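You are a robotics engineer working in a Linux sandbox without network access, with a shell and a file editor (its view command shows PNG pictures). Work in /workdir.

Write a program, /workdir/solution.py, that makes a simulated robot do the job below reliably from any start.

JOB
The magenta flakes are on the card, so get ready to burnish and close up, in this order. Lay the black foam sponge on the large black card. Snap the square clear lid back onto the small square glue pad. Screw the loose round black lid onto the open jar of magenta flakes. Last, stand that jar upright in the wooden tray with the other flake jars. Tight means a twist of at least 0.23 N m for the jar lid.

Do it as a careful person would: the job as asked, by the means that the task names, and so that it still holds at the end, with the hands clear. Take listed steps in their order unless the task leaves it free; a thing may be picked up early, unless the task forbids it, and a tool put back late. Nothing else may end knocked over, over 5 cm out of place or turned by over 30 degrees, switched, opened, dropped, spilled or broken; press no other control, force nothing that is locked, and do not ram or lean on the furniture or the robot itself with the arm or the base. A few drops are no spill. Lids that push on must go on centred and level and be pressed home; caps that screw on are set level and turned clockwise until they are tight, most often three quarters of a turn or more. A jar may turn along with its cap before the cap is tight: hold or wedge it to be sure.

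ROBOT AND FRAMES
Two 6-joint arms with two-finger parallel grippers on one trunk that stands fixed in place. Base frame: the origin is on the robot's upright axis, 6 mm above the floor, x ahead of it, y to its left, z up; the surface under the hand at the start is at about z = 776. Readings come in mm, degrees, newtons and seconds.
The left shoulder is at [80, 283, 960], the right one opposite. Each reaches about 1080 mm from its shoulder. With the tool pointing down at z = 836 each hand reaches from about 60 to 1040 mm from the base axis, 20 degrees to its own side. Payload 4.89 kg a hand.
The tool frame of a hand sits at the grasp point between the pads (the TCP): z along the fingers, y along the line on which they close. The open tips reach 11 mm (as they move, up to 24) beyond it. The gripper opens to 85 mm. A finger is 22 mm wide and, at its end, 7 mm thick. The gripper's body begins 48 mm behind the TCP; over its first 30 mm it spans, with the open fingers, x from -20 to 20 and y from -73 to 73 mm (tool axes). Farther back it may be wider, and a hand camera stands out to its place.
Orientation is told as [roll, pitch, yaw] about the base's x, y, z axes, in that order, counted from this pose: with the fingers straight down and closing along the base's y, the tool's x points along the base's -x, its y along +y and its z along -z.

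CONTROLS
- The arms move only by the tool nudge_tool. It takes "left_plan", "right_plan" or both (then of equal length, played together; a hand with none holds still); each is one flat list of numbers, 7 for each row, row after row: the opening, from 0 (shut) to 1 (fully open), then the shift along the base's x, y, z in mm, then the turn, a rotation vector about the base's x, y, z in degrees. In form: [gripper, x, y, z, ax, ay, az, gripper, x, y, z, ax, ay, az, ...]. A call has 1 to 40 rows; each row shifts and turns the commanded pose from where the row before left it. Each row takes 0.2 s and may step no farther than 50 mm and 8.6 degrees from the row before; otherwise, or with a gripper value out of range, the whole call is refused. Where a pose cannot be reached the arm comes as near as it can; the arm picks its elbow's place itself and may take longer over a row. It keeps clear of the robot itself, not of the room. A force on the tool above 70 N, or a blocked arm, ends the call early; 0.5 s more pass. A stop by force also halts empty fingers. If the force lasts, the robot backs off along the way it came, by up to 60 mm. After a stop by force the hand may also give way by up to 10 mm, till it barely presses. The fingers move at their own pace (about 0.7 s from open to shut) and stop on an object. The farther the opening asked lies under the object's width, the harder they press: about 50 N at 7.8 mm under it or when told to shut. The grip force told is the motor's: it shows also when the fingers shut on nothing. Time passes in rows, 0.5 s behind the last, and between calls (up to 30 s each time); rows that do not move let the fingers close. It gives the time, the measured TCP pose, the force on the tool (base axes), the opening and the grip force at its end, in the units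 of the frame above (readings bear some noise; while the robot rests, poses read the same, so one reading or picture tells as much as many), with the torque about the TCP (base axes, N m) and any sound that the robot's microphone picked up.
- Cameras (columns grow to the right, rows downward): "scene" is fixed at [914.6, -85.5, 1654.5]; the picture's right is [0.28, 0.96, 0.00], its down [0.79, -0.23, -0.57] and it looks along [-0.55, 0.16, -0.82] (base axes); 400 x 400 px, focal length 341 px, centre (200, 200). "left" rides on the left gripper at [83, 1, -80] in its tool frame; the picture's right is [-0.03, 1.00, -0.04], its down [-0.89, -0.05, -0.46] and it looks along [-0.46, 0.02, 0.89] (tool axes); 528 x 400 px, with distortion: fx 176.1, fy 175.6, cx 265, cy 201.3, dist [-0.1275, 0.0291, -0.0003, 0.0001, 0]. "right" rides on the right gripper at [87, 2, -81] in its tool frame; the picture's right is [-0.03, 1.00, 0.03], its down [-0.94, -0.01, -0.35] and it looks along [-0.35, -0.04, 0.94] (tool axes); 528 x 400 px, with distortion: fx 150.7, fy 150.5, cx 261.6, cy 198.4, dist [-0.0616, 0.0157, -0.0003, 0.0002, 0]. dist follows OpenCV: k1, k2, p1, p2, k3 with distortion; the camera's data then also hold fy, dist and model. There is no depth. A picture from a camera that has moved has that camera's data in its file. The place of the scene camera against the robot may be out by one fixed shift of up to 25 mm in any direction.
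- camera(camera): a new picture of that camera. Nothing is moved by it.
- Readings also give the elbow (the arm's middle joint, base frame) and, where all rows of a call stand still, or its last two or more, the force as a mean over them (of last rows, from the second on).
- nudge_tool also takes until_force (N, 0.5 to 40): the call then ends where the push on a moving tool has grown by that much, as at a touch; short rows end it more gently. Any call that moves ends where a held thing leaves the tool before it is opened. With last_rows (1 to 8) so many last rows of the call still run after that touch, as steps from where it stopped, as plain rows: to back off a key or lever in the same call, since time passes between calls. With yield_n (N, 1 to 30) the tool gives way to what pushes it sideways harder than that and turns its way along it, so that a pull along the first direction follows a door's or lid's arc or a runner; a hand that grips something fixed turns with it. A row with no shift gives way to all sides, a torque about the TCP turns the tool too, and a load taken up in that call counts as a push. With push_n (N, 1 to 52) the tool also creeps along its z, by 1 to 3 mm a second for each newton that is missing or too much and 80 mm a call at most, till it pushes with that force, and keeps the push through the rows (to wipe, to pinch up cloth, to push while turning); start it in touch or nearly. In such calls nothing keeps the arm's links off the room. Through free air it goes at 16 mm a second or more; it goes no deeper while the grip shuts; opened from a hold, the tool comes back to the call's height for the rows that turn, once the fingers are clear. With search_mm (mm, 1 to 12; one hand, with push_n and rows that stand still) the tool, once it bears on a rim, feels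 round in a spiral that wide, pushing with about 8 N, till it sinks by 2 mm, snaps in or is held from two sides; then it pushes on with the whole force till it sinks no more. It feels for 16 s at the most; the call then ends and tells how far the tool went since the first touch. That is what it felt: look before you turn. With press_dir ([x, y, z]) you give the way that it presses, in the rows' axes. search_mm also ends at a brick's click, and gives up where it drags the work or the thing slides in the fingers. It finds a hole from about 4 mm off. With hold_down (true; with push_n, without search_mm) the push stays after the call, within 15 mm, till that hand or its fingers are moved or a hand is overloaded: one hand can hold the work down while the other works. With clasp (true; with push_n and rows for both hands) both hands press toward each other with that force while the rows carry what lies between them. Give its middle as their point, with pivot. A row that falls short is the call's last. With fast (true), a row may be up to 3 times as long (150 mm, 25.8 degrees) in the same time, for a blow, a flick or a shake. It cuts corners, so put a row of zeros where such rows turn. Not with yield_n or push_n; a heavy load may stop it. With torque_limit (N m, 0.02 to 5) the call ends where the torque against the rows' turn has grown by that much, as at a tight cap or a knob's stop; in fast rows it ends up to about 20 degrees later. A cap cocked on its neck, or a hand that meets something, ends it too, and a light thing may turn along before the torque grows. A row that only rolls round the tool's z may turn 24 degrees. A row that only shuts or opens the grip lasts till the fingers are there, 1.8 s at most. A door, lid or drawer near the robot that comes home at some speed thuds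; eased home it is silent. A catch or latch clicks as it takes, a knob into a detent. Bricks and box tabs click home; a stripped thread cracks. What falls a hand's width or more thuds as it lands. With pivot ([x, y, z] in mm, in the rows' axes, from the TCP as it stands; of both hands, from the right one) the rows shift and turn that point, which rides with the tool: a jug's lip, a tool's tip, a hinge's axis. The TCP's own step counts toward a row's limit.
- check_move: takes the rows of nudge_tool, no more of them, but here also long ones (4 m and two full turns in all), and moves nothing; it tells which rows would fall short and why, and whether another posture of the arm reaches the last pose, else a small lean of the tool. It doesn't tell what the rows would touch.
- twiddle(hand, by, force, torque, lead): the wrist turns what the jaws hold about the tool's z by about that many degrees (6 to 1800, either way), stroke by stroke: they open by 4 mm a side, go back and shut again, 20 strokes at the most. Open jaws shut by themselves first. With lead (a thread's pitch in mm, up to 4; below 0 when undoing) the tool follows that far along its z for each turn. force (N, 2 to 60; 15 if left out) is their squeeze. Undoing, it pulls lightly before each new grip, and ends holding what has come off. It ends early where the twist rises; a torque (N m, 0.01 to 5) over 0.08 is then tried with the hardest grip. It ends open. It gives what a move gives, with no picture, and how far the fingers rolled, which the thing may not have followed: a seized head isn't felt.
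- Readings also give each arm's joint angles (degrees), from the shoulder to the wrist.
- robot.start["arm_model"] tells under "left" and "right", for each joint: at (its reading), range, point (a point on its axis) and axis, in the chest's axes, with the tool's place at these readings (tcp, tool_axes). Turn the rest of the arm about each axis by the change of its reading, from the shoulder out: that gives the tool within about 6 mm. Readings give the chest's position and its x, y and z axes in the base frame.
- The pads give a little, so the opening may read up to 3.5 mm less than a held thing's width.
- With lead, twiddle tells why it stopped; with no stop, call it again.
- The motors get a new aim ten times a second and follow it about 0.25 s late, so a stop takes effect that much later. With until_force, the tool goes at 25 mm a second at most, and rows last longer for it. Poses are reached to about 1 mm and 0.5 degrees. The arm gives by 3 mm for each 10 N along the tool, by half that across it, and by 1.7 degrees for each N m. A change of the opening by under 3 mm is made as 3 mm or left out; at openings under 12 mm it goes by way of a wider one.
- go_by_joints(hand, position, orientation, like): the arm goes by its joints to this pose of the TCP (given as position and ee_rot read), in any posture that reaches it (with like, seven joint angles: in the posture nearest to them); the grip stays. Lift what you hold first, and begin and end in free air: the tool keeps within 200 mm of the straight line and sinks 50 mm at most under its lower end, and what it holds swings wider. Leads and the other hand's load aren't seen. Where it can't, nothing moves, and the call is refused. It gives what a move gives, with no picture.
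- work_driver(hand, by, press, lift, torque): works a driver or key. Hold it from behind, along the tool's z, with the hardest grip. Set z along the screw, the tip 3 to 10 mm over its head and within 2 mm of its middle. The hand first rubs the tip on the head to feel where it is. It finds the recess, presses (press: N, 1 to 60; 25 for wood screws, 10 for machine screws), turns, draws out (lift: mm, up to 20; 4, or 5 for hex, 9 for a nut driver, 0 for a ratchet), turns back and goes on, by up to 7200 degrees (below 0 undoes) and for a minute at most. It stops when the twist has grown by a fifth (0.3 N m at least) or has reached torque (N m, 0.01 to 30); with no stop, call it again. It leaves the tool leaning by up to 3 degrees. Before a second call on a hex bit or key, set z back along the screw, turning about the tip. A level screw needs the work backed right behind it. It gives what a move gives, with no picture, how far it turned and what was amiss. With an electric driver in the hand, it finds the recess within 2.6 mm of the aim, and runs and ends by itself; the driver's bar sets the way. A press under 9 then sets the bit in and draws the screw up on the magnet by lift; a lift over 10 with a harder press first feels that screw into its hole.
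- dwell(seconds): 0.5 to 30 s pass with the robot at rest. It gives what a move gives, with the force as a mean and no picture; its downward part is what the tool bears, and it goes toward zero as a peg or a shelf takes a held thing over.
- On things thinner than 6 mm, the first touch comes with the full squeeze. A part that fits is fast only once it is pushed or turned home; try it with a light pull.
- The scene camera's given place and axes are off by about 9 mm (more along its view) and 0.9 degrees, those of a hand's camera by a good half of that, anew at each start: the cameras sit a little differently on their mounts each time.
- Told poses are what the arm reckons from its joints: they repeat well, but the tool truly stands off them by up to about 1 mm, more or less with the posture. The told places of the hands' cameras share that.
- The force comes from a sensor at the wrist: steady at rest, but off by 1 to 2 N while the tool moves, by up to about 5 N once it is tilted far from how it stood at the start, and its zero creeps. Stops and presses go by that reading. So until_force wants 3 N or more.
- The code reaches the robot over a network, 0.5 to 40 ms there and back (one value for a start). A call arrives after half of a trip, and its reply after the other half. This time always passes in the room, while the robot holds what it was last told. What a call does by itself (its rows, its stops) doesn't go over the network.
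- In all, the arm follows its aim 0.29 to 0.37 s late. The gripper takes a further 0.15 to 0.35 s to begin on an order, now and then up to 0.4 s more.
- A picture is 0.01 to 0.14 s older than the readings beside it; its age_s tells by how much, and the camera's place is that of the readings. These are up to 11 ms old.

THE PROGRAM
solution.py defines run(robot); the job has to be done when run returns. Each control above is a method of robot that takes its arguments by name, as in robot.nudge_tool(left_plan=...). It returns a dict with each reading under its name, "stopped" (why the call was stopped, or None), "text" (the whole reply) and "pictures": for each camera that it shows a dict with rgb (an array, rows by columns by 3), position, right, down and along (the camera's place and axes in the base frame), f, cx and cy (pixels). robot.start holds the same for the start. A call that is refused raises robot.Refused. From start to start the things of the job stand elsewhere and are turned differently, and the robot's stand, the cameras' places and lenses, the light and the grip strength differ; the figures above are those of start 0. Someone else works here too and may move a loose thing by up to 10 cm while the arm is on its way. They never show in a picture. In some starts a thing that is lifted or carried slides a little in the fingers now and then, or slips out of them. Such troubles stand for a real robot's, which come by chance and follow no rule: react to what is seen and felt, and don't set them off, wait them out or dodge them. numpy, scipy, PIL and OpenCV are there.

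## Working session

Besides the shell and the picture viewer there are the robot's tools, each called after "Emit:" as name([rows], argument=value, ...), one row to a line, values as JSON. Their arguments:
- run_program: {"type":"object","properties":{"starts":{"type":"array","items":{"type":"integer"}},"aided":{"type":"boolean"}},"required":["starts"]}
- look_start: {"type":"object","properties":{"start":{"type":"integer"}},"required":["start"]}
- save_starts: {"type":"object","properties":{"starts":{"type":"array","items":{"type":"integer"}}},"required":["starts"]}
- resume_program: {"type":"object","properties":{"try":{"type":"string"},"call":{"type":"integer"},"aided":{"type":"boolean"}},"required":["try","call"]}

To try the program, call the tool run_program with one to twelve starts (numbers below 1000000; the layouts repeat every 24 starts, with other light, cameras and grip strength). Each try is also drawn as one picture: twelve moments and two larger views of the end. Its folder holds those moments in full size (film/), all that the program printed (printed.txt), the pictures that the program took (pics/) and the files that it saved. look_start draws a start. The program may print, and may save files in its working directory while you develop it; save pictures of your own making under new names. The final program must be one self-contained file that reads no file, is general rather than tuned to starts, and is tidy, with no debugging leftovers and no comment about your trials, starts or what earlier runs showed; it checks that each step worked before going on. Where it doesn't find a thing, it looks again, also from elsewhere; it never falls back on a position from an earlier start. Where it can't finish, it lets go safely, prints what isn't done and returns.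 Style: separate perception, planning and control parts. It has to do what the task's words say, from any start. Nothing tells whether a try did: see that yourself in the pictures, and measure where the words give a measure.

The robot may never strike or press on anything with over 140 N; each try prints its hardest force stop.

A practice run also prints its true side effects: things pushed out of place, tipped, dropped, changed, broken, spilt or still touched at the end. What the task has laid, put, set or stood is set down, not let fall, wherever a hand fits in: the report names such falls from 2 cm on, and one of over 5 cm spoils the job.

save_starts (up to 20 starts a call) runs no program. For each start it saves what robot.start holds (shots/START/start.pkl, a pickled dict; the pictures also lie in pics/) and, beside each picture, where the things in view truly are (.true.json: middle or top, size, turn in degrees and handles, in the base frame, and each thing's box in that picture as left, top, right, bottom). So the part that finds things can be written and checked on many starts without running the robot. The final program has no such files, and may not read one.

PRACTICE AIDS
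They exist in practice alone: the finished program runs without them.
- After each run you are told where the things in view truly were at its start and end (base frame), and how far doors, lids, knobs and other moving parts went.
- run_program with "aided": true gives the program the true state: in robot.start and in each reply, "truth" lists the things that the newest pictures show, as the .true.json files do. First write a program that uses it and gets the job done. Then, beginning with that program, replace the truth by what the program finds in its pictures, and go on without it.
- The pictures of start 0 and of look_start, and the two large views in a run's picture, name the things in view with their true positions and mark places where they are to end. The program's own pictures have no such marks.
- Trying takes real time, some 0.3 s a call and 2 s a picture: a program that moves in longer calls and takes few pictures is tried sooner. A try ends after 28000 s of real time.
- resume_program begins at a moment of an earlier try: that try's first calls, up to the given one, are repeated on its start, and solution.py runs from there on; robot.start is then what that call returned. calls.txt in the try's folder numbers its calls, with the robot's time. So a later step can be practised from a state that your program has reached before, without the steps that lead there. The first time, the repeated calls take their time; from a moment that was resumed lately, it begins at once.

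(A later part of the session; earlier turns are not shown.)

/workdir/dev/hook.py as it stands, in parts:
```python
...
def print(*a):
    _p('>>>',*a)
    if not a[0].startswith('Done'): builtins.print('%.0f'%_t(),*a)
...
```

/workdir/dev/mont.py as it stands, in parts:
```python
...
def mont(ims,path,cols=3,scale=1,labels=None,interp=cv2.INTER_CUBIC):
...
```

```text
truly, at the start (base frame, mm): burnishing sponge middle [901.0, 171.0, 790.0]; large black card middle [772.0, -125.0, 777.0], its own corners [[649.0, 5.0, 777.0], [681.0, -279.0, 777.0], [895.0, -255.0, 777.0], [863.0, 30.0, 777.0]], 100% lying open; mini stamp pad middle [435.0, -264.0, 782.0], turned 168.0 degrees; magenta flake jar middle [448.0, 103.0, 788.0], turned 122.0 degrees; wooden jar tray top [423.0, 369.0, 778.0], turned -115.0 degrees; pad lid middle [524.0, -374.0, 780.0], turned -30.0 degrees; glue pen middle [744.0, -379.0, 783.0], turned -93.0 degrees; ring stamp middle [724.0, 223.0, 799.0], turned -25.0 degrees; pen cap middle [792.0, -383.0, 783.0], turned -93.0 degrees; soft mop brush middle [656.0, 290.0, 782.0], turned -6.0 degrees; heart stamp middle [742.0, 343.0, 799.0], turned -124.0 degrees; jar lid middle [527.0, -144.0, 780.0], turned -88.0 degrees; jar lid middle [448.0, 358.0, 802.0], turned -132.0 degrees; blister tray middle [894.0, 168.0, 785.0], turned -76.0 degrees; jar lid middle [470.0, 405.0, 802.0], turned -157.0 degrees; gold flake jar middle [470.0, 405.0, 792.0], turned -157.0 degrees
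truly, at the end (base frame, mm): burnishing sponge middle [773.0, -125.0, 790.0]; large black card middle [772.0, -125.0, 777.0], its own corners [[649.0, 5.0, 777.0], [681.0, -279.0, 777.0], [895.0, -255.0, 777.0], [863.0, 30.0, 777.0]], 100% lying open; mini stamp pad middle [435.0, -265.0, 782.0], turned 169.0 degrees; wooden jar tray top [423.0, 369.0, 778.0], turned -115.0 degrees; jar lid middle [421.0, 428.0, 802.0], turned -82.0 degrees; jar lid middle [470.0, 405.0, 802.0], turned -157.0 degrees; jar lid middle [448.0, 358.0, 802.0], turned -132.0 degrees; wooden jar tray middle [423.0, 369.0, 783.0], turned -115.0 degrees; jar lid middle [397.0, 340.0, 802.0], turned -86.0 degrees; small dish middle [718.0, 521.0, 789.0], turned -87.0 degrees; pad lid middle [435.0, -265.0, 786.0], turned -11.0 degrees; kitchen scale middle [709.0, 747.0, 783.0], turned -53.0 degrees; card blank middle [759.0, -682.0, 775.0], its own corners [[681.0, -636.0, 775.0], [689.0, -741.0, 775.0], [837.0, -728.0, 775.0], [828.0, -624.0, 775.0]], 100% lying open; glue pen middle [744.0, -379.0, 783.0], turned -93.0 degrees; jar lid middle [777.0, 433.0, 798.0], turned -115.0 degrees
truly, parts that move: box dust tab turns from 95 (shut) to 0 (open) degrees: -0 at the start, -0 to -0 on the way, -0 at the end; window box lid turns from 0 (shut) to 170 (open) degrees: -0 at the start, -0 to -0 on the way, -0 at the end; box flap turns from 0 (shut) to 150 (open) degrees: 88 at the start, 88 to 88 on the way, 88 at the end; kitchen scale tare button slides from 0 (shut) to 2 (open) mm: -0 at the start, -0 to -0 on the way, -0 at the end
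Done: look over the bench.
Done: lay the sponge on the card.
Done: snap the clear lid onto the glue pad.
The jar's lid is turned to 0.38 N m.
Done: screw the black lid onto the jar.
Done: stand the jar in the tray.
The job is done.

start 219: the program ran to its end; ended at 532 s after 290 calls; force stops 0; side effects: none; picture: runs/043_start219/film.png
truly, at the start (base frame, mm): burnishing sponge middle [774.0, 223.0, 798.0]; large black card middle [623.0, -62.0, 785.0], its own corners [[509.0, 77.0, 785.0], [520.0, -209.0, 785.0], [736.0, -201.0, 786.0], [725.0, 85.0, 786.0]], 100% lying open; mini stamp pad middle [357.0, -140.0, 790.0], turned -60.0 degrees; magenta flake jar middle [318.0, 5.0, 796.0], turned -76.0 degrees; wooden jar tray top [284.0, 141.0, 787.0], turned 176.0 degrees; glue pen middle [575.0, -314.0, 791.0], turned -97.0 degrees; pen cap middle [623.0, -321.0, 791.0], turned -97.0 degrees; pad lid middle [377.0, -311.0, 789.0], turned -47.0 degrees; jar lid middle [377.0, -63.0, 788.0], turned -93.0 degrees; soft mop brush middle [540.0, 360.0, 791.0], turned -171.0 degrees; paper sheet middle [644.0, -33.0, 785.0], its own corners [[529.0, 101.0, 785.0], [544.0, -178.0, 785.0], [759.0, -167.0, 785.0], [745.0, 112.0, 785.0]], 100% lying open; paper sheet middle [653.0, -34.0, 785.0], its own corners [[538.0, 100.0, 785.0], [553.0, -179.0, 785.0], [768.0, -168.0, 788.0], [754.0, 111.0, 785.0]], 100% lying open; jar lid middle [338.0, 164.0, 810.0], turned -151.0 degrees; ring stamp middle [605.0, 365.0, 807.0], turned -86.0 degrees; green flake jar middle [338.0, 164.0, 800.0], turned -151.0 degrees; jar lid middle [334.0, 110.0, 810.0], turned 134.0 degrees
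truly, at the end (base frame, mm): burnishing sponge middle [624.0, -65.0, 798.0]; large black card middle [623.0, -62.0, 785.0], its own corners [[509.0, 77.0, 785.0], [520.0, -209.0, 785.0], [736.0, -201.0, 786.0], [725.0, 85.0, 786.0]], 100% lying open; mini stamp pad middle [357.0, -139.0, 790.0], turned -60.0 degrees; wooden jar tray top [285.0, 141.0, 787.0], turned 176.0 degrees; card blank middle [567.0, -617.0, 783.0], its own corners [[492.0, -565.0, 783.0], [493.0, -670.0, 783.0], [641.0, -669.0, 783.0], [640.0, -564.0, 783.0]], 100% lying open; small dish middle [630.0, 589.0, 797.0], turned -141.0 degrees; card blank middle [566.0, -747.0, 783.0], its own corners [[498.0, -687.0, 783.0], [486.0, -791.0, 783.0], [633.0, -808.0, 783.0], [645.0, -704.0, 783.0]], 100% lying open; heart stamp middle [640.0, 434.0, 807.0], turned -62.0 degrees; jar lid middle [677.0, 492.0, 806.0], turned -52.0 degrees; soft mop brush middle [540.0, 360.0, 791.0], turned -171.0 degrees; ring stamp middle [605.0, 365.0, 807.0], turned -86.0 degrees; dial middle [734.0, 647.0, 830.0], turned to 0.0 degrees (shut 0.0, open 355.0); glue pen middle [575.0, -314.0, 791.0], turned -97.0 degrees; card blank middle [565.0, -882.0, 783.0], its own corners [[491.0, -829.0, 783.0], [490.0, -934.0, 783.0], [638.0, -936.0, 783.0], [639.0, -831.0, 783.0]], 100% lying open; kitchen timer middle [734.0, 647.0, 800.0], turned -68.0 degrees; kitchen scale middle [653.0, 820.0, 792.0], turned -90.0 degrees
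truly, parts that move: window box lid turns from 0 (shut) to 170 (open) degrees: -0 at the start, -0 to -0 on the way, -0 at the end; box dust tab turns from 95 (shut) to 0 (open) degrees: 0 at the start, 0 to 0 on the way, 0 at the end; box flap turns from 0 (shut) to 150 (open) degrees: 88 at the start, 88 to 88 on the way, 88 at the end; dial turns from 0 (shut) to 355 (open) degrees: 0 at the start, 0 to 0 on the way, 0 at the end; kitchen scale tare button slides from 0 (shut) to 2 (open) mm: -0 at the start, -0 to -0 on the way, -0 at the end; heat tool switch slides from 0 (shut) to 14 (open) mm: 0 at the start, 0 to 0 on the way, 0 at the end
Done: look over the bench.
Done: lay the sponge on the card.
Done: snap the clear lid onto the glue pad.
The jar's lid is turned to 0.40 N m.
Done: screw the black lid onto the jar.
Done: stand the jar in the tray.
The job is done.

start 220: the program ran to its end; ended at 552 s after 301 calls; force stops 0; side effects: none; picture: runs/043_start220/film.png
truly, at the start (base frame, mm): burnishing sponge middle [759.0, 296.0, 805.0]; large black card middle [628.0, 0.0, 792.0], its own corners [[505.0, 131.0, 792.0], [536.0, -153.0, 792.0], [751.0, -130.0, 792.0], [720.0, 154.0, 792.0]], 100% lying open; mini stamp pad middle [360.0, 34.0, 796.0], turned 179.0 degrees; magenta flake jar middle [455.0, -24.0, 802.0], turned 101.0 degrees; wooden jar tray top [337.0, 225.0, 793.0], turned -110.0 degrees; glue pen middle [598.0, -254.0, 797.0], turned -93.0 degrees; pen cap middle [646.0, -258.0, 798.0], turned -93.0 degrees; ring stamp middle [604.0, 362.0, 813.0], turned -93.0 degrees; heart stamp middle [620.0, 419.0, 813.0], turned -101.0 degrees; soft mop brush middle [514.0, 415.0, 797.0], turned -6.0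 degrees; star stamp middle [677.0, 469.0, 813.0], turned -111.0 degrees; jar lid middle [615.0, 547.0, 812.0], turned -22.0 degrees; pad lid middle [395.0, -248.0, 795.0], turned -148.0 degrees; small non-stick sheet middle [808.0, -275.0, 791.0], its own corners [[844.0, -186.0, 791.0], [713.0, -260.0, 791.0], [772.0, -364.0, 791.0], [903.0, -291.0, 791.0]], 100% lying open; jar lid middle [381.0, 264.0, 816.0], turned -152.0 degrees; blister tray middle [752.0, 293.0, 800.0], turned -77.0 degrees
truly, at the end (base frame, mm): burnishing sponge middle [624.0, 1.0, 805.0]; large black card middle [628.0, 0.0, 792.0], its own corners [[505.0, 131.0, 792.0], [536.0, -153.0, 792.0], [751.0, -130.0, 792.0], [720.0, 154.0, 792.0]], 100% lying open; mini stamp pad middle [364.0, 29.0, 796.0], turned -175.0 degrees; wooden jar tray top [338.0, 224.0, 793.0], turned -110.0 degrees; jar lid middle [615.0, 547.0, 812.0], turned -22.0 degrees; card blank middle [611.0, -557.0, 789.0], its own corners [[534.0, -511.0, 789.0], [542.0, -615.0, 789.0], [689.0, -604.0, 789.0], [681.0, -499.0, 789.0]], 100% lying open; soft mop brush middle [514.0, 415.0, 797.0], turned -6.0 degrees; card blank middle [620.0, -687.0, 789.0], its own corners [[548.0, -631.0, 789.0], [543.0, -736.0, 789.0], [691.0, -743.0, 789.0], [696.0, -638.0, 789.0]], 100% lying open; heart stamp middle [620.0, 419.0, 813.0], turned -101.0 degrees; star stamp middle [677.0, 469.0, 813.0], turned -111.0 degrees; ring stamp middle [604.0, 362.0, 813.0], turned -93.0 degrees; jar lid middle [330.0, 283.0, 816.0], turned -77.0 degrees; card blank middle [628.0, -822.0, 789.0], its own corners [[551.0, -774.0, 789.0], [557.0, -879.0, 789.0], [705.0, -870.0, 789.0], [699.0, -765.0, 789.0]], 100% lying open; jar lid middle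 [381.0, 264.0, 816.0], turned -152.0 degrees; jar lid middle [363.0, 215.0, 816.0], turned -127.0 degrees; wooden jar tray middle [338.0, 224.0, 798.0], turned -110.0 degrees
truly, parts that move: window box lid turns from 0 (shut) to 170 (open) degrees: -0 at the start, -0 to -0 on the way, -0 at the end; box flap turns from 0 (shut) to 150 (open) degrees: 88 at the start, 88 to 88 on the way, 88 at the end; box dust tab turns from 95 (shut) to 0 (open) degrees: 0 at the start, 0 to 0 on the way, 0 at the end; kitchen scale tare button slides from 0 (shut) to 2 (open) mm: -0 at the start, -0 to -0 on the way, -0 at the end; dial turns from 0 (shut) to 355 (open) degrees: 0 at the start, 0 to 0 on the way, 0 at the end; heat tool switch slides from 0 (shut) to 14 (open) mm: 0 at the start, 0 to 0 on the way, 0 at the end
Done: look over the bench.
Done: lay the sponge on the card.
Done: snap the clear lid onto the glue pad.
The jar's lid is turned to 0.38 N m.
Done: screw the black lid onto the jar.
Done: stand the jar in the tray.
The job is done.

start 221: the program ran to its end; ended at 541 s after 300 calls; force stops 0; side effects: none; picture: runs/043_start221/film.png
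truly, at the start (base frame, mm): burnishing sponge middle [853.0, 232.0, 800.0]; large black card middle [685.0, -44.0, 787.0], its own corners [[580.0, 101.0, 787.0], [574.0, -185.0, 786.0], [790.0, -190.0, 787.0], [796.0, 96.0, 787.0]], 100% lying open; mini stamp pad middle [297.0, -154.0, 791.0], turned -82.0 degrees; magenta flake jar middle [528.0, 39.0, 797.0], turned 37.0 degrees; wooden jar tray top [474.0, 254.0, 788.0], turned -168.0 degrees; jar lid middle [530.0, 239.0, 811.0], turned 150.0 degrees; jar lid middle [480.0, 227.0, 811.0], turned 175.0 degrees; jar lid middle [519.0, 291.0, 811.0], turned -135.0 degrees; wooden jar tray middle [474.0, 254.0, 793.0], turned -168.0 degrees; soft mop brush middle [626.0, 382.0, 792.0], turned -13.0 degrees; ring stamp middle [706.0, 345.0, 808.0], turned -35.0 degrees; glue pen middle [623.0, -293.0, 792.0], turned -101.0 degrees; pad lid middle [423.0, -280.0, 790.0], turned -94.0 degrees; jar lid middle [440.0, -31.0, 789.0], turned -96.0 degrees; pen cap middle [670.0, -303.0, 793.0], turned -101.0 degrees; heart stamp middle [704.0, 417.0, 808.0], turned -76.0 degrees
truly, at the end (base frame, mm): burnishing sponge middle [684.0, -46.0, 800.0]; large black card middle [685.0, -44.0, 787.0], its own corners [[580.0, 101.0, 787.0], [574.0, -185.0, 786.0], [790.0, -190.0, 787.0], [796.0, 96.0, 787.0]], 100% lying open; mini stamp pad middle [298.0, -155.0, 791.0], turned -82.0 degrees; wooden jar tray top [474.0, 254.0, 788.0], turned -168.0 degrees; card blank middle [597.0, -595.0, 784.0], its own corners [[526.0, -539.0, 784.0], [520.0, -644.0, 784.0], [668.0, -651.0, 784.0], [674.0, -547.0, 784.0]], 100% lying open; card blank middle [589.0, -725.0, 784.0], its own corners [[525.0, -660.0, 784.0],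 [507.0, -764.0, 784.0], [652.0, -789.0, 784.0], [671.0, -686.0, 784.0]], 100% lying open; jar lid middle [519.0, 291.0, 811.0], turned -135.0 degrees; card blank middle [579.0, -860.0, 784.0], its own corners [[509.0, -802.0, 784.0], [502.0, -907.0, 784.0], [650.0, -917.0, 784.0], [657.0, -812.0, 784.0]], 100% lying open; green flake jar middle [519.0, 291.0, 801.0], turned -135.0 degrees; small dish middle [731.0, 605.0, 799.0], turned -127.0 degrees; soft mop brush middle [626.0, 382.0, 792.0], turned -13.0 degrees; jar lid middle [433.0, 258.0, 811.0], turned -95.0 degrees; heart stamp middle [704.0, 417.0, 808.0], turned -76.0 degrees; wooden jar tray middle [474.0, 254.0, 793.0], turned -168.0 degrees; jar lid middle [766.0, 514.0, 807.0], turned -146.0 degrees; jar lid middle [480.0, 227.0, 811.0], turned 175.0 degrees
truly, parts that move: window box lid turns from 0 (shut) to 170 (open) degrees: -0 at the start, -0 to -0 on the way, -0 at the end; box dust tab turns from 95 (shut) to 0 (open) degrees: 0 at the start, 0 to 0 on the way, 0 at the end; box flap turns from 0 (shut) to 150 (open) degrees: 88 at the start, 88 to 88 on the way, 88 at the end; kitchen scale tare button slides from 0 (shut) to 2 (open) mm: -0 at the start, -0 to -0 on the way, -0 at the end; heat tool switch slides from 0 (shut) to 14 (open) mm: 0 at the start, 0 to 0 on the way, 0 at the end
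Done: look over the bench.
Done: lay the sponge on the card.
Done: snap the clear lid onto the glue pad.
The jar's lid is turned to 0.38 N m.
Done: screw the black lid onto the jar.
Done: stand the jar in the tray.
The job is done.

start 222: the program ran to its end; ended at 559 s after 307 calls; force stops 0; side effects: none; picture: runs/043_start222/film.png
truly, at the start (base frame, mm): burnishing sponge middle [768.0, 227.0, 805.0]; large black card middle [612.0, -56.0, 793.0], its own corners [[502.0, 85.0, 792.0], [507.0, -201.0, 792.0], [723.0, -196.0, 793.0], [717.0, 90.0, 793.0]], 100% lying open; mini stamp pad middle [311.0, -44.0, 797.0], turned 86.0 degrees; magenta flake jar middle [454.0, 18.0, 803.0], turned 43.0 degrees; wooden jar tray top [308.0, 397.0, 794.0], turned -142.0 degrees; soft mop brush middle [535.0, 368.0, 798.0], turned -11.0 degrees; ring stamp middle [590.0, 361.0, 814.0], turned -101.0 degrees; glue pen middle [561.0, -306.0, 798.0], turned -98.0 degrees; heart stamp middle [664.0, 354.0, 814.0], turned -165.0 degrees; pen cap middle [608.0, -314.0, 798.0], turned -98.0 degrees; paper sheet middle [635.0, -27.0, 792.0], its own corners [[522.0, 109.0, 792.0], [532.0, -170.0, 792.0], [748.0, -162.0, 792.0], [737.0, 117.0, 792.0]], 100% lying open; paper sheet middle [644.0, -28.0, 792.0], its own corners [[531.0, 108.0, 792.0], [541.0, -171.0, 792.0], [756.0, -163.0, 795.0], [746.0, 116.0, 792.0]], 100% lying open; blister tray middle [761.0, 225.0, 801.0], turned -82.0 degrees; jar lid middle [367.0, -53.0, 795.0], turned -94.0 degrees; jar lid middle [366.0, 407.0, 817.0], turned 176.0 degrees; jar lid middle [325.0, 376.0, 817.0], turned -159.0 degrees
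truly, at the end (base frame, mm): burnishing sponge middle [612.0, -59.0, 805.0]; large black card middle [612.0, -56.0, 793.0], its own corners [[502.0, 85.0, 792.0], [507.0, -201.0, 792.0], [723.0, -196.0, 793.0], [717.0, 90.0, 793.0]], 100% lying open; mini stamp pad middle [312.0, -44.0, 797.0], turned 86.0 degrees; wooden jar tray top [308.0, 397.0, 794.0], turned -142.0 degrees; jar lid middle [333.0, 450.0, 817.0], turned -109.0 degrees; card blank middle [548.0, -610.0, 790.0], its own corners [[474.0, -557.0, 790.0], [473.0, -662.0, 790.0], [621.0, -663.0, 790.0], [622.0, -558.0, 790.0]], 100% lying open; jar lid middle [366.0, 407.0, 817.0], turned 176.0 degrees; card blank middle [545.0, -740.0, 790.0], its own corners [[478.0, -678.0, 790.0], [465.0, -782.0, 790.0], [611.0, -801.0, 790.0], [625.0, -697.0, 790.0]], 100% lying open; jar lid middle [325.0, 376.0, 817.0], turned -159.0 degrees; small dish middle [628.0, 591.0, 804.0], turned -65.0 degrees; wooden jar tray middle [308.0, 397.0, 799.0], turned -142.0 degrees; kitchen scale tare button middle [570.0, 772.0, 809.0], slid to -0.0 (shut 0.0, open 2.0); jar lid middle [269.0, 383.0, 817.0], turned -89.0 degrees; jar lid middle [650.0, 496.0, 813.0], turned -51.0 degrees; empty jar middle [650.0, 496.0, 803.0], turned -51.0 degrees; soft mop brush middle [535.0, 368.0, 798.0], turned -11.0 degrees
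truly, parts that move: window box lid turns from 0 (shut) to 170 (open) degrees: -0 at the start, -0 to -0 on the way, -0 at the end; box dust tab turns from 95 (shut) to 0 (open) degrees: 0 at the start, 0 to 0 on the way, 0 at the end; box flap turns from 0 (shut) to 150 (open) degrees: 88 at the start, 88 to 88 on the way, 88 at the end; kitchen scale tare button slides from 0 (shut) to 2 (open) mm: -0 at the start, -0 to -0 on the way, -0 at the end; heat tool switch slides from 0 (shut) to 14 (open) mm: 0 at the start, 0 to 0 on the way, 0 at the end
Done: look over the bench.
Done: lay the sponge on the card.
Done: snap the clear lid onto the glue pad.
The jar's lid is turned to 0.41 N m.
Done: screw the black lid onto the jar.
Done: stand the jar in the tray.
The job is done.

start 223: the program ran to its end; ended at 529 s after 295 calls; force stops 0; side effects: none; picture: runs/043_start223/film.png
truly, at the start (base frame, mm): burnishing sponge middle [755.0, 283.0, 799.0]; large black card middle [633.0, -16.0, 786.0], its own corners [[507.0, 110.0, 786.0], [546.0, -173.0, 786.0], [760.0, -143.0, 787.0], [721.0, 140.0, 787.0]], 100% lying open; mini stamp pad middle [461.0, -354.0, 791.0], turned -133.0 degrees; magenta flake jar middle [262.0, 113.0, 797.0], turned 67.0 degrees; wooden jar tray top [335.0, 224.0, 788.0], turned 158.0 degrees; glue pen middle [612.0, -271.0, 792.0], turned -91.0 degrees; pen cap middle [660.0, -274.0, 792.0], turned -91.0 degrees; pad lid middle [396.0, -294.0, 790.0], turned -63.0 degrees; jar lid middle [394.0, 230.0, 811.0], turned -169.0 degrees; jar lid middle [374.0, 180.0, 811.0], turned 116.0 degrees; green flake jar middle [394.0, 230.0, 801.0], turned -169.0 degrees; gold flake jar middle [374.0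, 180.0, 801.0], turned 116.0 degrees; soft mop brush middle [509.0, 395.0, 791.0], turned -166.0 degrees; jar lid middle [325.0, 199.0, 811.0], turned 141.0 degrees; ring stamp middle [613.0, 375.0, 808.0], turned -33.0 degrees; small non-stick sheet middle [822.0, -286.0, 786.0], its own corners [[855.0, -196.0, 786.0], [727.0, -274.0, 786.0], [789.0, -376.0, 786.0], [918.0, -298.0, 786.0]], 100% lying open
truly, at the end (base frame, mm): burnishing sponge middle [630.0, -16.0, 799.0]; large black card middle [634.0, -16.0, 786.0], its own corners [[507.0, 110.0, 786.0], [546.0, -173.0, 786.0], [760.0, -143.0, 787.0], [721.0, 140.0, 787.0]], 100% lying open; mini stamp pad middle [460.0, -354.0, 791.0], turned -133.0 degrees; wooden jar tray top [335.0, 224.0, 788.0], turned 158.0 degrees; small dish middle [564.0, 630.0, 798.0], turned -69.0 degrees; jar lid middle [604.0, 540.0, 807.0], turned -100.0 degrees; card blank middle [635.0, -574.0, 784.0], its own corners [[556.0, -530.0, 784.0], [567.0, -634.0, 784.0], [714.0, -618.0, 784.0], [703.0, -514.0, 784.0]], 100% lying open; pad lid middle [460.0, -354.0, 796.0], turned -133.0 degrees; soft mop brush middle [509.0, 395.0, 791.0], turned -166.0 degrees; card blank middle [647.0, -704.0, 784.0], its own corners [[574.0, -650.0, 784.0], [572.0, -755.0, 784.0], [720.0, -757.0, 784.0], [722.0, -652.0, 784.0]], 100% lying open; ring stamp middle [613.0, 375.0, 808.0], turned -33.0 degrees; heart stamp middle [683.0, 449.0, 808.0], turned -122.0 degrees; jar lid middle [303.0, 250.0, 811.0], turned -98.0 degrees; card blank middle [660.0, -838.0, 784.0], its own corners [[581.0, -792.0, 784.0], [591.0, -897.0, 784.0], [738.0, -884.0, 784.0], [729.0, -779.0, 784.0]], 100% lying open; jar lid middle [394.0, 230.0, 811.0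], turned -169.0 degrees; star stamp middle [698.0, 367.0, 808.0], turned -57.0 degrees
truly, parts that move: window box lid turns from 0 (shut) to 170 (open) degrees: -0 at the start, -0 to -0 on the way, -0 at the end; box dust tab turns from 95 (shut) to 0 (open) degrees: 0 at the start, 0 to 0 on the way, 0 at the end; box flap turns from 0 (shut) to 150 (open) degrees: 88 at the start, 88 to 88 on the way, 88 at the end; kitchen scale tare button slides from 0 (shut) to 2 (open) mm: -0 at the start, -0 to -0 on the way, -0 at the end; dial turns from 0 (shut) to 355 (open) degrees: 0 at the start, 0 to 0 on the way, 0 at the end; heat tool switch slides from 0 (shut) to 14 (open) mm: 0 at the start, 0 to 0 on the way, 0 at the end
Done: look over the bench.
Done: lay the sponge on the card.
Done: snap the clear lid onto the glue pad.
The jar's lid is turned to 0.39 N m.
Done: screw the black lid onto the jar.
Done: stand the jar in the tray.
The job is done.
```

```bash
cd /workdir && md5sum solution.py && wc -l solution.py && ls runs | grep 043 && ls runs/043_start219 && ls runs/043_start219/pics | tail -12 && cat dev/mont.py
```

```text
17c38a44eef3abc63182402bc1f62508  solution.py
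1483 solution.py
043_start212
043_start213
043_start214
043_start215
043_start216
043_start217
043_start218
043_start219
043_start220
043_start221
043_start222
043_start223
calls.txt
film
film.png
pics
printed.txt
solution.py
298_left.json
298_left.png
300_left.json
300_left.png
304_left.json
304_left.png
306_left.json
306_left.png
328_left.json
328_left.png
330_left.json
330_left.png
import cv2, numpy as np
def mont(ims,path,cols=3,scale=1,labels=None,interp=cv2.INTER_CUBIC):
    out=[]
    for i,im in enumerate(ims):
        im=np.clip(im,0,255).astype(np.uint8)
        if im.ndim==2: im=np.dstack([im]*3)
        im=cv2.resize(im,None,fx=scale,fy=scale,interpolation=interp if scale>=1 else cv2.INTER_AREA)
        if labels is not None: cv2.putText(im,str(labels[i]),(3,14),cv2.FONT_HERSHEY_SIMPLEX,0.45,(255,0,0),1,cv2.LINE_AA)
        out.append(im)
    h=max(i.shape[0] for i in out); w=max(i.shape[1] for i in out)
    rows=-(-len(out)//cols); M=np.zeros((rows*h,cols*w,3),np.uint8)
    for i,im in enumerate(out): M[i//cols*h:i//cols*h+im.shape[0],i%cols*w:i%cols*w+im.shape[1]]=im
    cv2.imwrite(path,M[...,::-1])
```

```bash
cd /workdir && cat > /tmp/m.py <<'EOF'
import sys,glob,cv2
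sys.path.insert(0,'dev')
from mont import mont
for cam in ('left','right'):
    ims=[];lab=[]
    for s in range(212,224):
        f=sorted(glob.glob(f'runs/043_start{s}/pics/*_{cam}.png'))[-1]
        ims.append(cv2.imread(f)[...,::-1]); lab.append(f'{s} '+f.split('/')[-1])
    mont(ims,f'/tmp/end_{cam}.png',cols=3,scale=1,labels=lab)
EOF
python3 /tmp/m.py; ls runs/043_start219/film; cat runs/043_start219/printed.txt; for s in $(seq 212 223); do cmp runs/043_start$s/solution.py solution.py; done
```

```text
00_0s.png
01_25s.png
02_53s.png
03_79s.png
04_107s.png
05_143s.png
06_173s.png
07_225s.png
08_282s.png
09_357s.png
10_440s.png
11_532s.png
Done: look over the bench.
Done: lay the sponge on the card.
Done: snap the clear lid onto the glue pad.
The jar's lid is turned to 0.40 N m.
Done: screw the black lid onto the jar.
Done: stand the jar in the tray.
The job is done.
```

View /tmp/end_left.png

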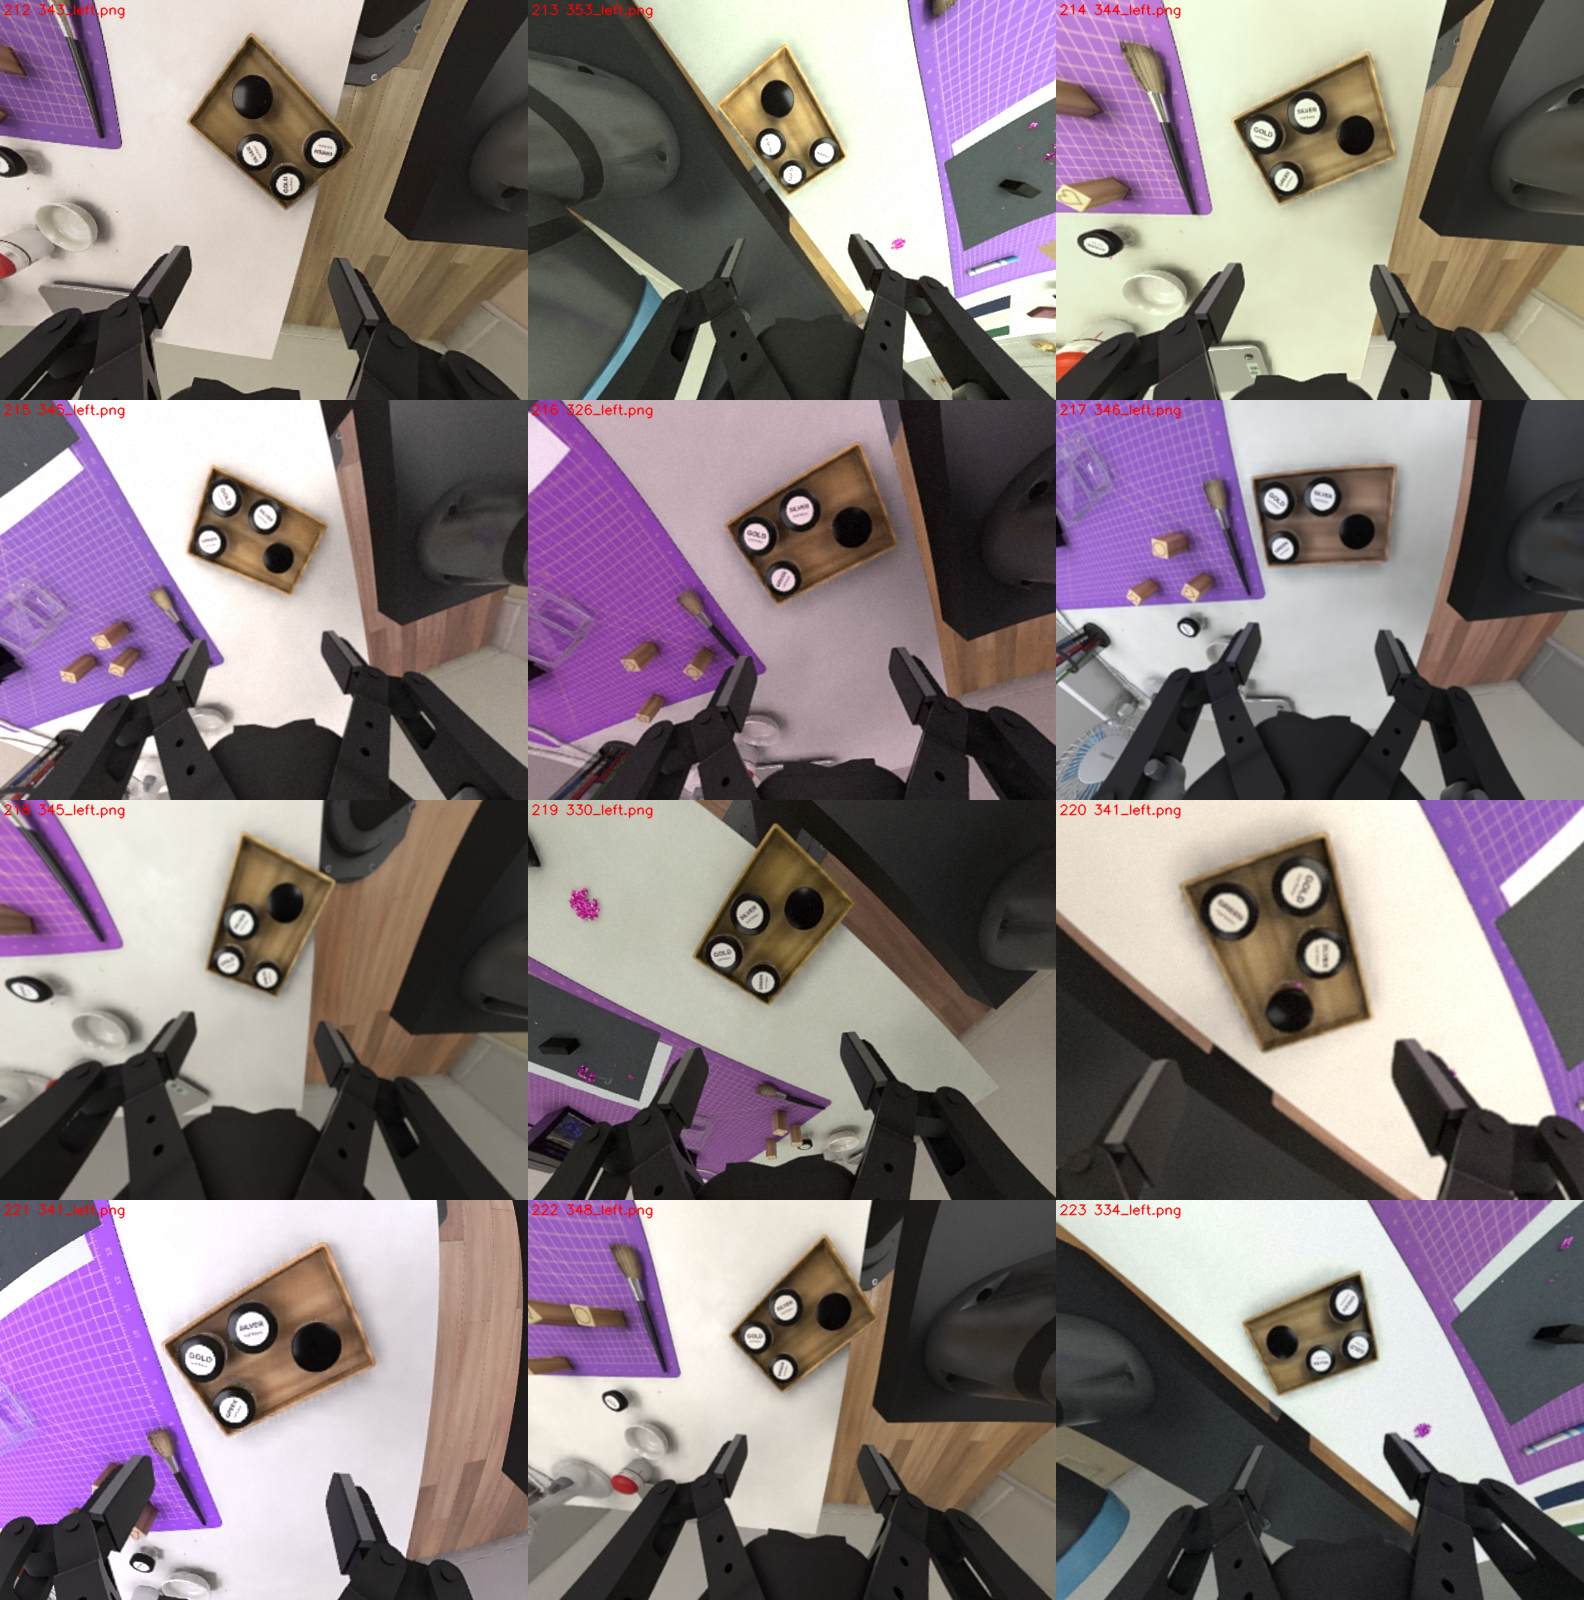

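View /tmp/end_right.png

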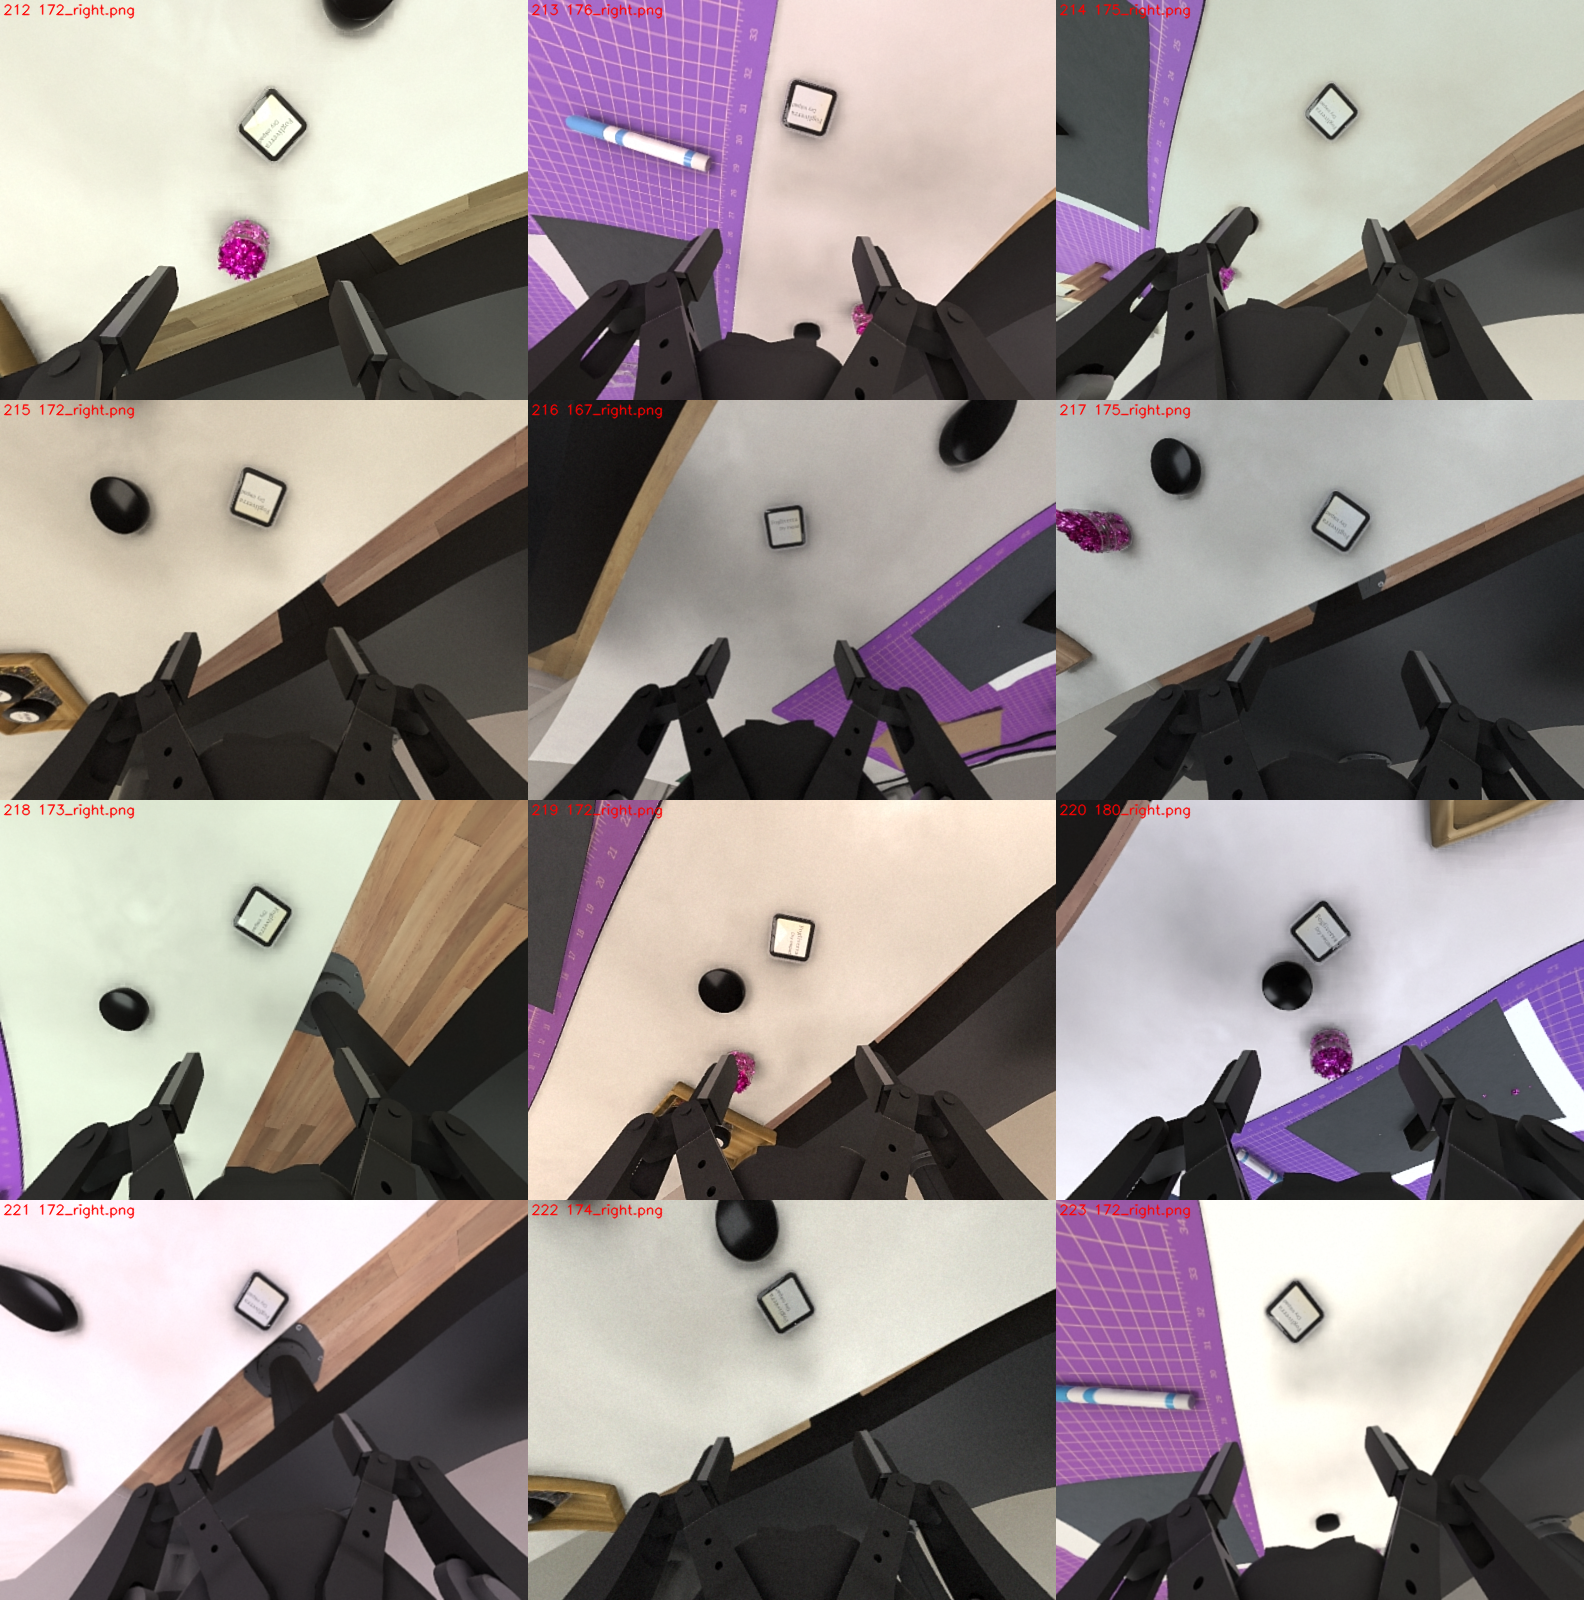

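```bash
cd /workdir && ls runs/043_start219/pics | grep png | tr '\n' ' '; echo; cat runs/043_start219/pics/330_left.json; echo; tail -50 runs/043_start219/calls.txt | cut -c1-200; ls dev; ls shots | tr '\n' ' '
```

```text
000_left.png 000_right.png 000_scene.png 005_left.png 007_left.png 009_left.png 012_left.png 014_left.png 016_left.png 019_left.png 021_left.png 026_right.png 028_right.png 031_right.png 033_right.png 035_right.png 038_right.png 040_right.png 042_right.png 054_right.png 057_right.png 060_right.png 063_right.png 080_left.png 083_left.png 086_left.png 089_left.png 097_left.png 099_left.png 125_left.png 128_left.png 136_right.png 138_right.png 142_right.png 145_right.png 169_right.png 172_right.png 192_left.png 194_left.png 198_left.png 201_left.png 222_left.png 225_left.png 298_left.png 300_left.png 304_left.png 306_left.png 328_left.png 330_left.png 
{"position": [266.0, 119.2, 1017.5], "right": [-0.5609, 0.8254, 0.0639], "down": [0.7562, 0.4795, 0.4452], "along": [0.3368, 0.298, -0.8932], "f": 177.7, "cx": 253.9, "cy": 197.2, "fy": 177.7, "dist": [-0.083, 0.0081, -0.0021, -0.0007, 0], "model": "radial", "age_s": 0.044}
241 433.6 s nudge_tool
242 434.9 s nudge_tool
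243 437.3 s nudge_tool
244 439.0 s nudge_tool
245 440.3 s nudge_tool
246 442.0 s nudge_tool
247 446.9 s nudge_tool
248 448.8 s nudge_tool
249 450.4 s nudge_tool
250 451.9 s nudge_tool
251 456.8 s nudge_tool
252 458.5 s nudge_tool
253 460.0 s nudge_tool
254 460.0 s check_move
255 461.7 s nudge_tool
256 463.2 s nudge_tool
257 465.9 s nudge_tool
258 466.0 s camera
259 471.7 s nudge_tool
260 471.7 s camera
261 472.2 s check_move
262 473.3 s nudge_tool
263 475.6 s nudge_tool
264 475.6 s camera
265 481.4 s nudge_tool
266 481.4 s camera
267 483.1 s nudge_tool
268 486.4 s nudge_tool
269 487.7 s nudge_tool
270 489.0 s nudge_tool
271 494.1 s nudge_tool
272 495.4 s nudge_tool
273 497.1 s nudge_tool
274 498.6 s nudge_tool
275 501.8 s nudge_tool
276 504.9 s nudge_tool
277 506.1 s nudge_tool
278 507.4 s nudge_tool
279 512.0 s nudge_tool
280 513.7 s nudge_tool
281 515.2 s nudge_tool
282 515.2 s check_move
283 516.9 s nudge_tool
284 518.4 s nudge_tool
285 521.8 s nudge_tool
286 521.8 s camera
287 527.5 s nudge_tool
288 527.5 s camera
289 529.3 s nudge_tool
290 532.4 s nudge_tool
base.py
build.sh
cal.pkl
clear.pkl
data.py
exp0.py
exp1.py
hook.py
mont.py
press.py
probe.py
slip.py
sol.py
src_v0
src_v1
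src_v2
src_v3
src_v4
src_v5
src_v6
src_v7
sub.py
t_a.py
t_b.py
t_c.py
t_cal.py
t_cams.py
t_cand.py
t_clear.py
t_clear2.py
t_clear3.py
t_f.py
t_g.py
t_h.py
t_hold.py
t_i.py
t_l.py
t_m.py
t_margin.py
t_moves.py
t_s.py
t_take.py
t_tall.py
t_tray.py
t_tray2.py
t_tv.py
t_v.py
t_v81.py
t_w.py
t_x.py
t_y.py
v81.png
0 1 10 11 12 13 14 15 16 17 18 19 2 24 25 26 27 28 29 3 30 31 32 33 34 35 36 37 38 39 4 40 41 42 43 5 6 7 8 9 
```

View /workdir/runs/043_start219/film.png

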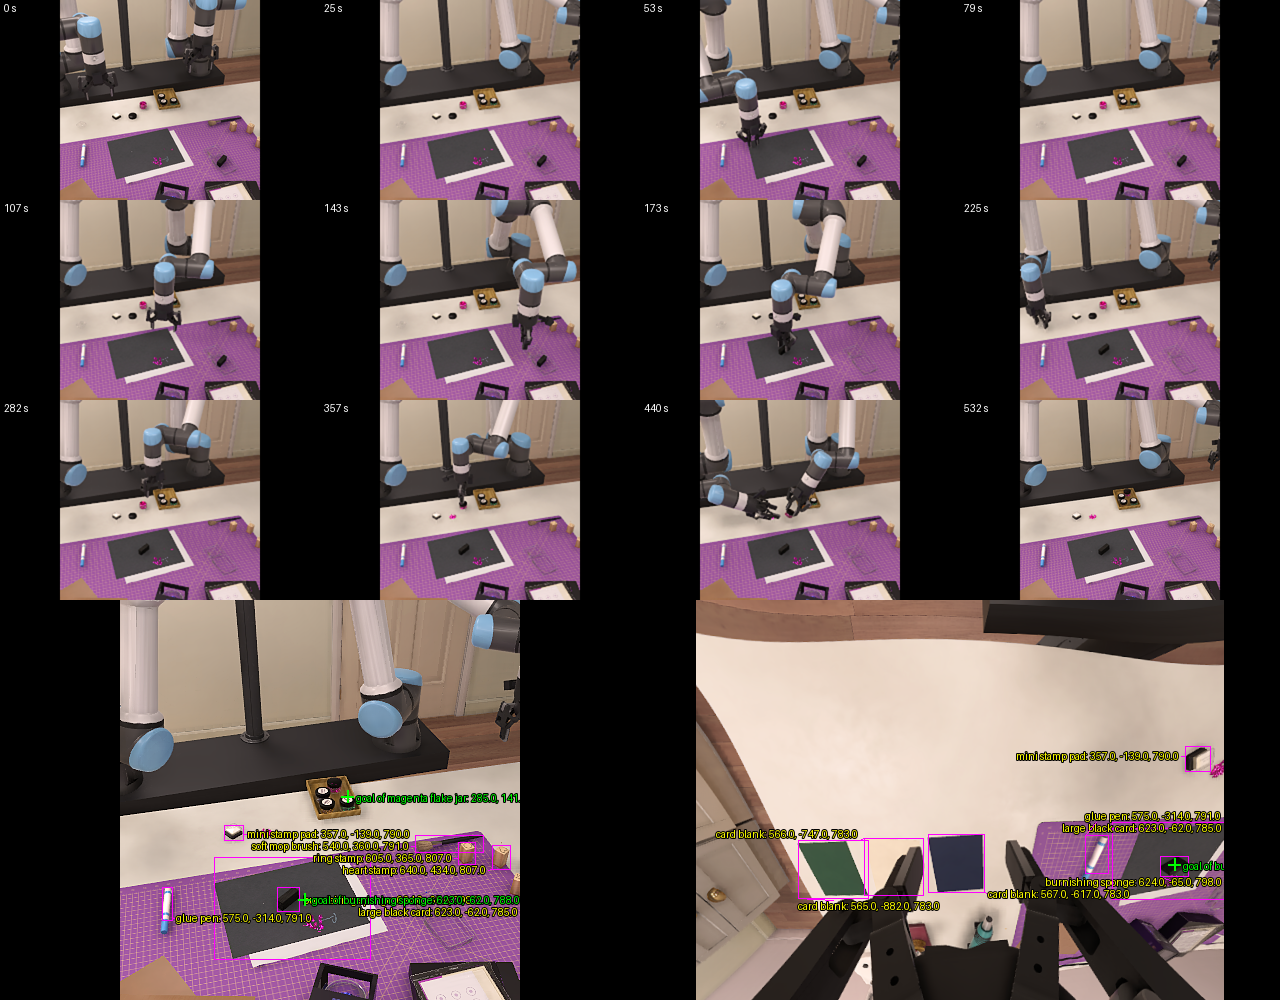

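```bash
cd /workdir && cat > /tmp/m2.py <<'EOF'
import sys,glob,cv2
sys.path.insert(0,'dev')
from mont import mont
ims=[];lab=[]
for s in range(212,224):
    fs=sorted(glob.glob(f'runs/043_start{s}/film/*.png'))
    for k in (1,9,11):
        im=cv2.imread(fs[k])[...,::-1]
        h,w=im.shape[:2]
        ims.append(im[int(h*.38):int(h*.72),:int(w*.75)]); lab.append(f'{s} '+fs[k].split('/')[-1])
print(im.shape)
mont(ims[:18],'/tmp/p1.png',cols=3,scale=1.7*400/w,labels=lab[:18])
mont(ims[18:],'/tmp/p2.png',cols=3,scale=1.7*400/w,labels=lab[18:])
EOF
python3 /tmp/m2.py
```

```text
(400, 640, 3)
```

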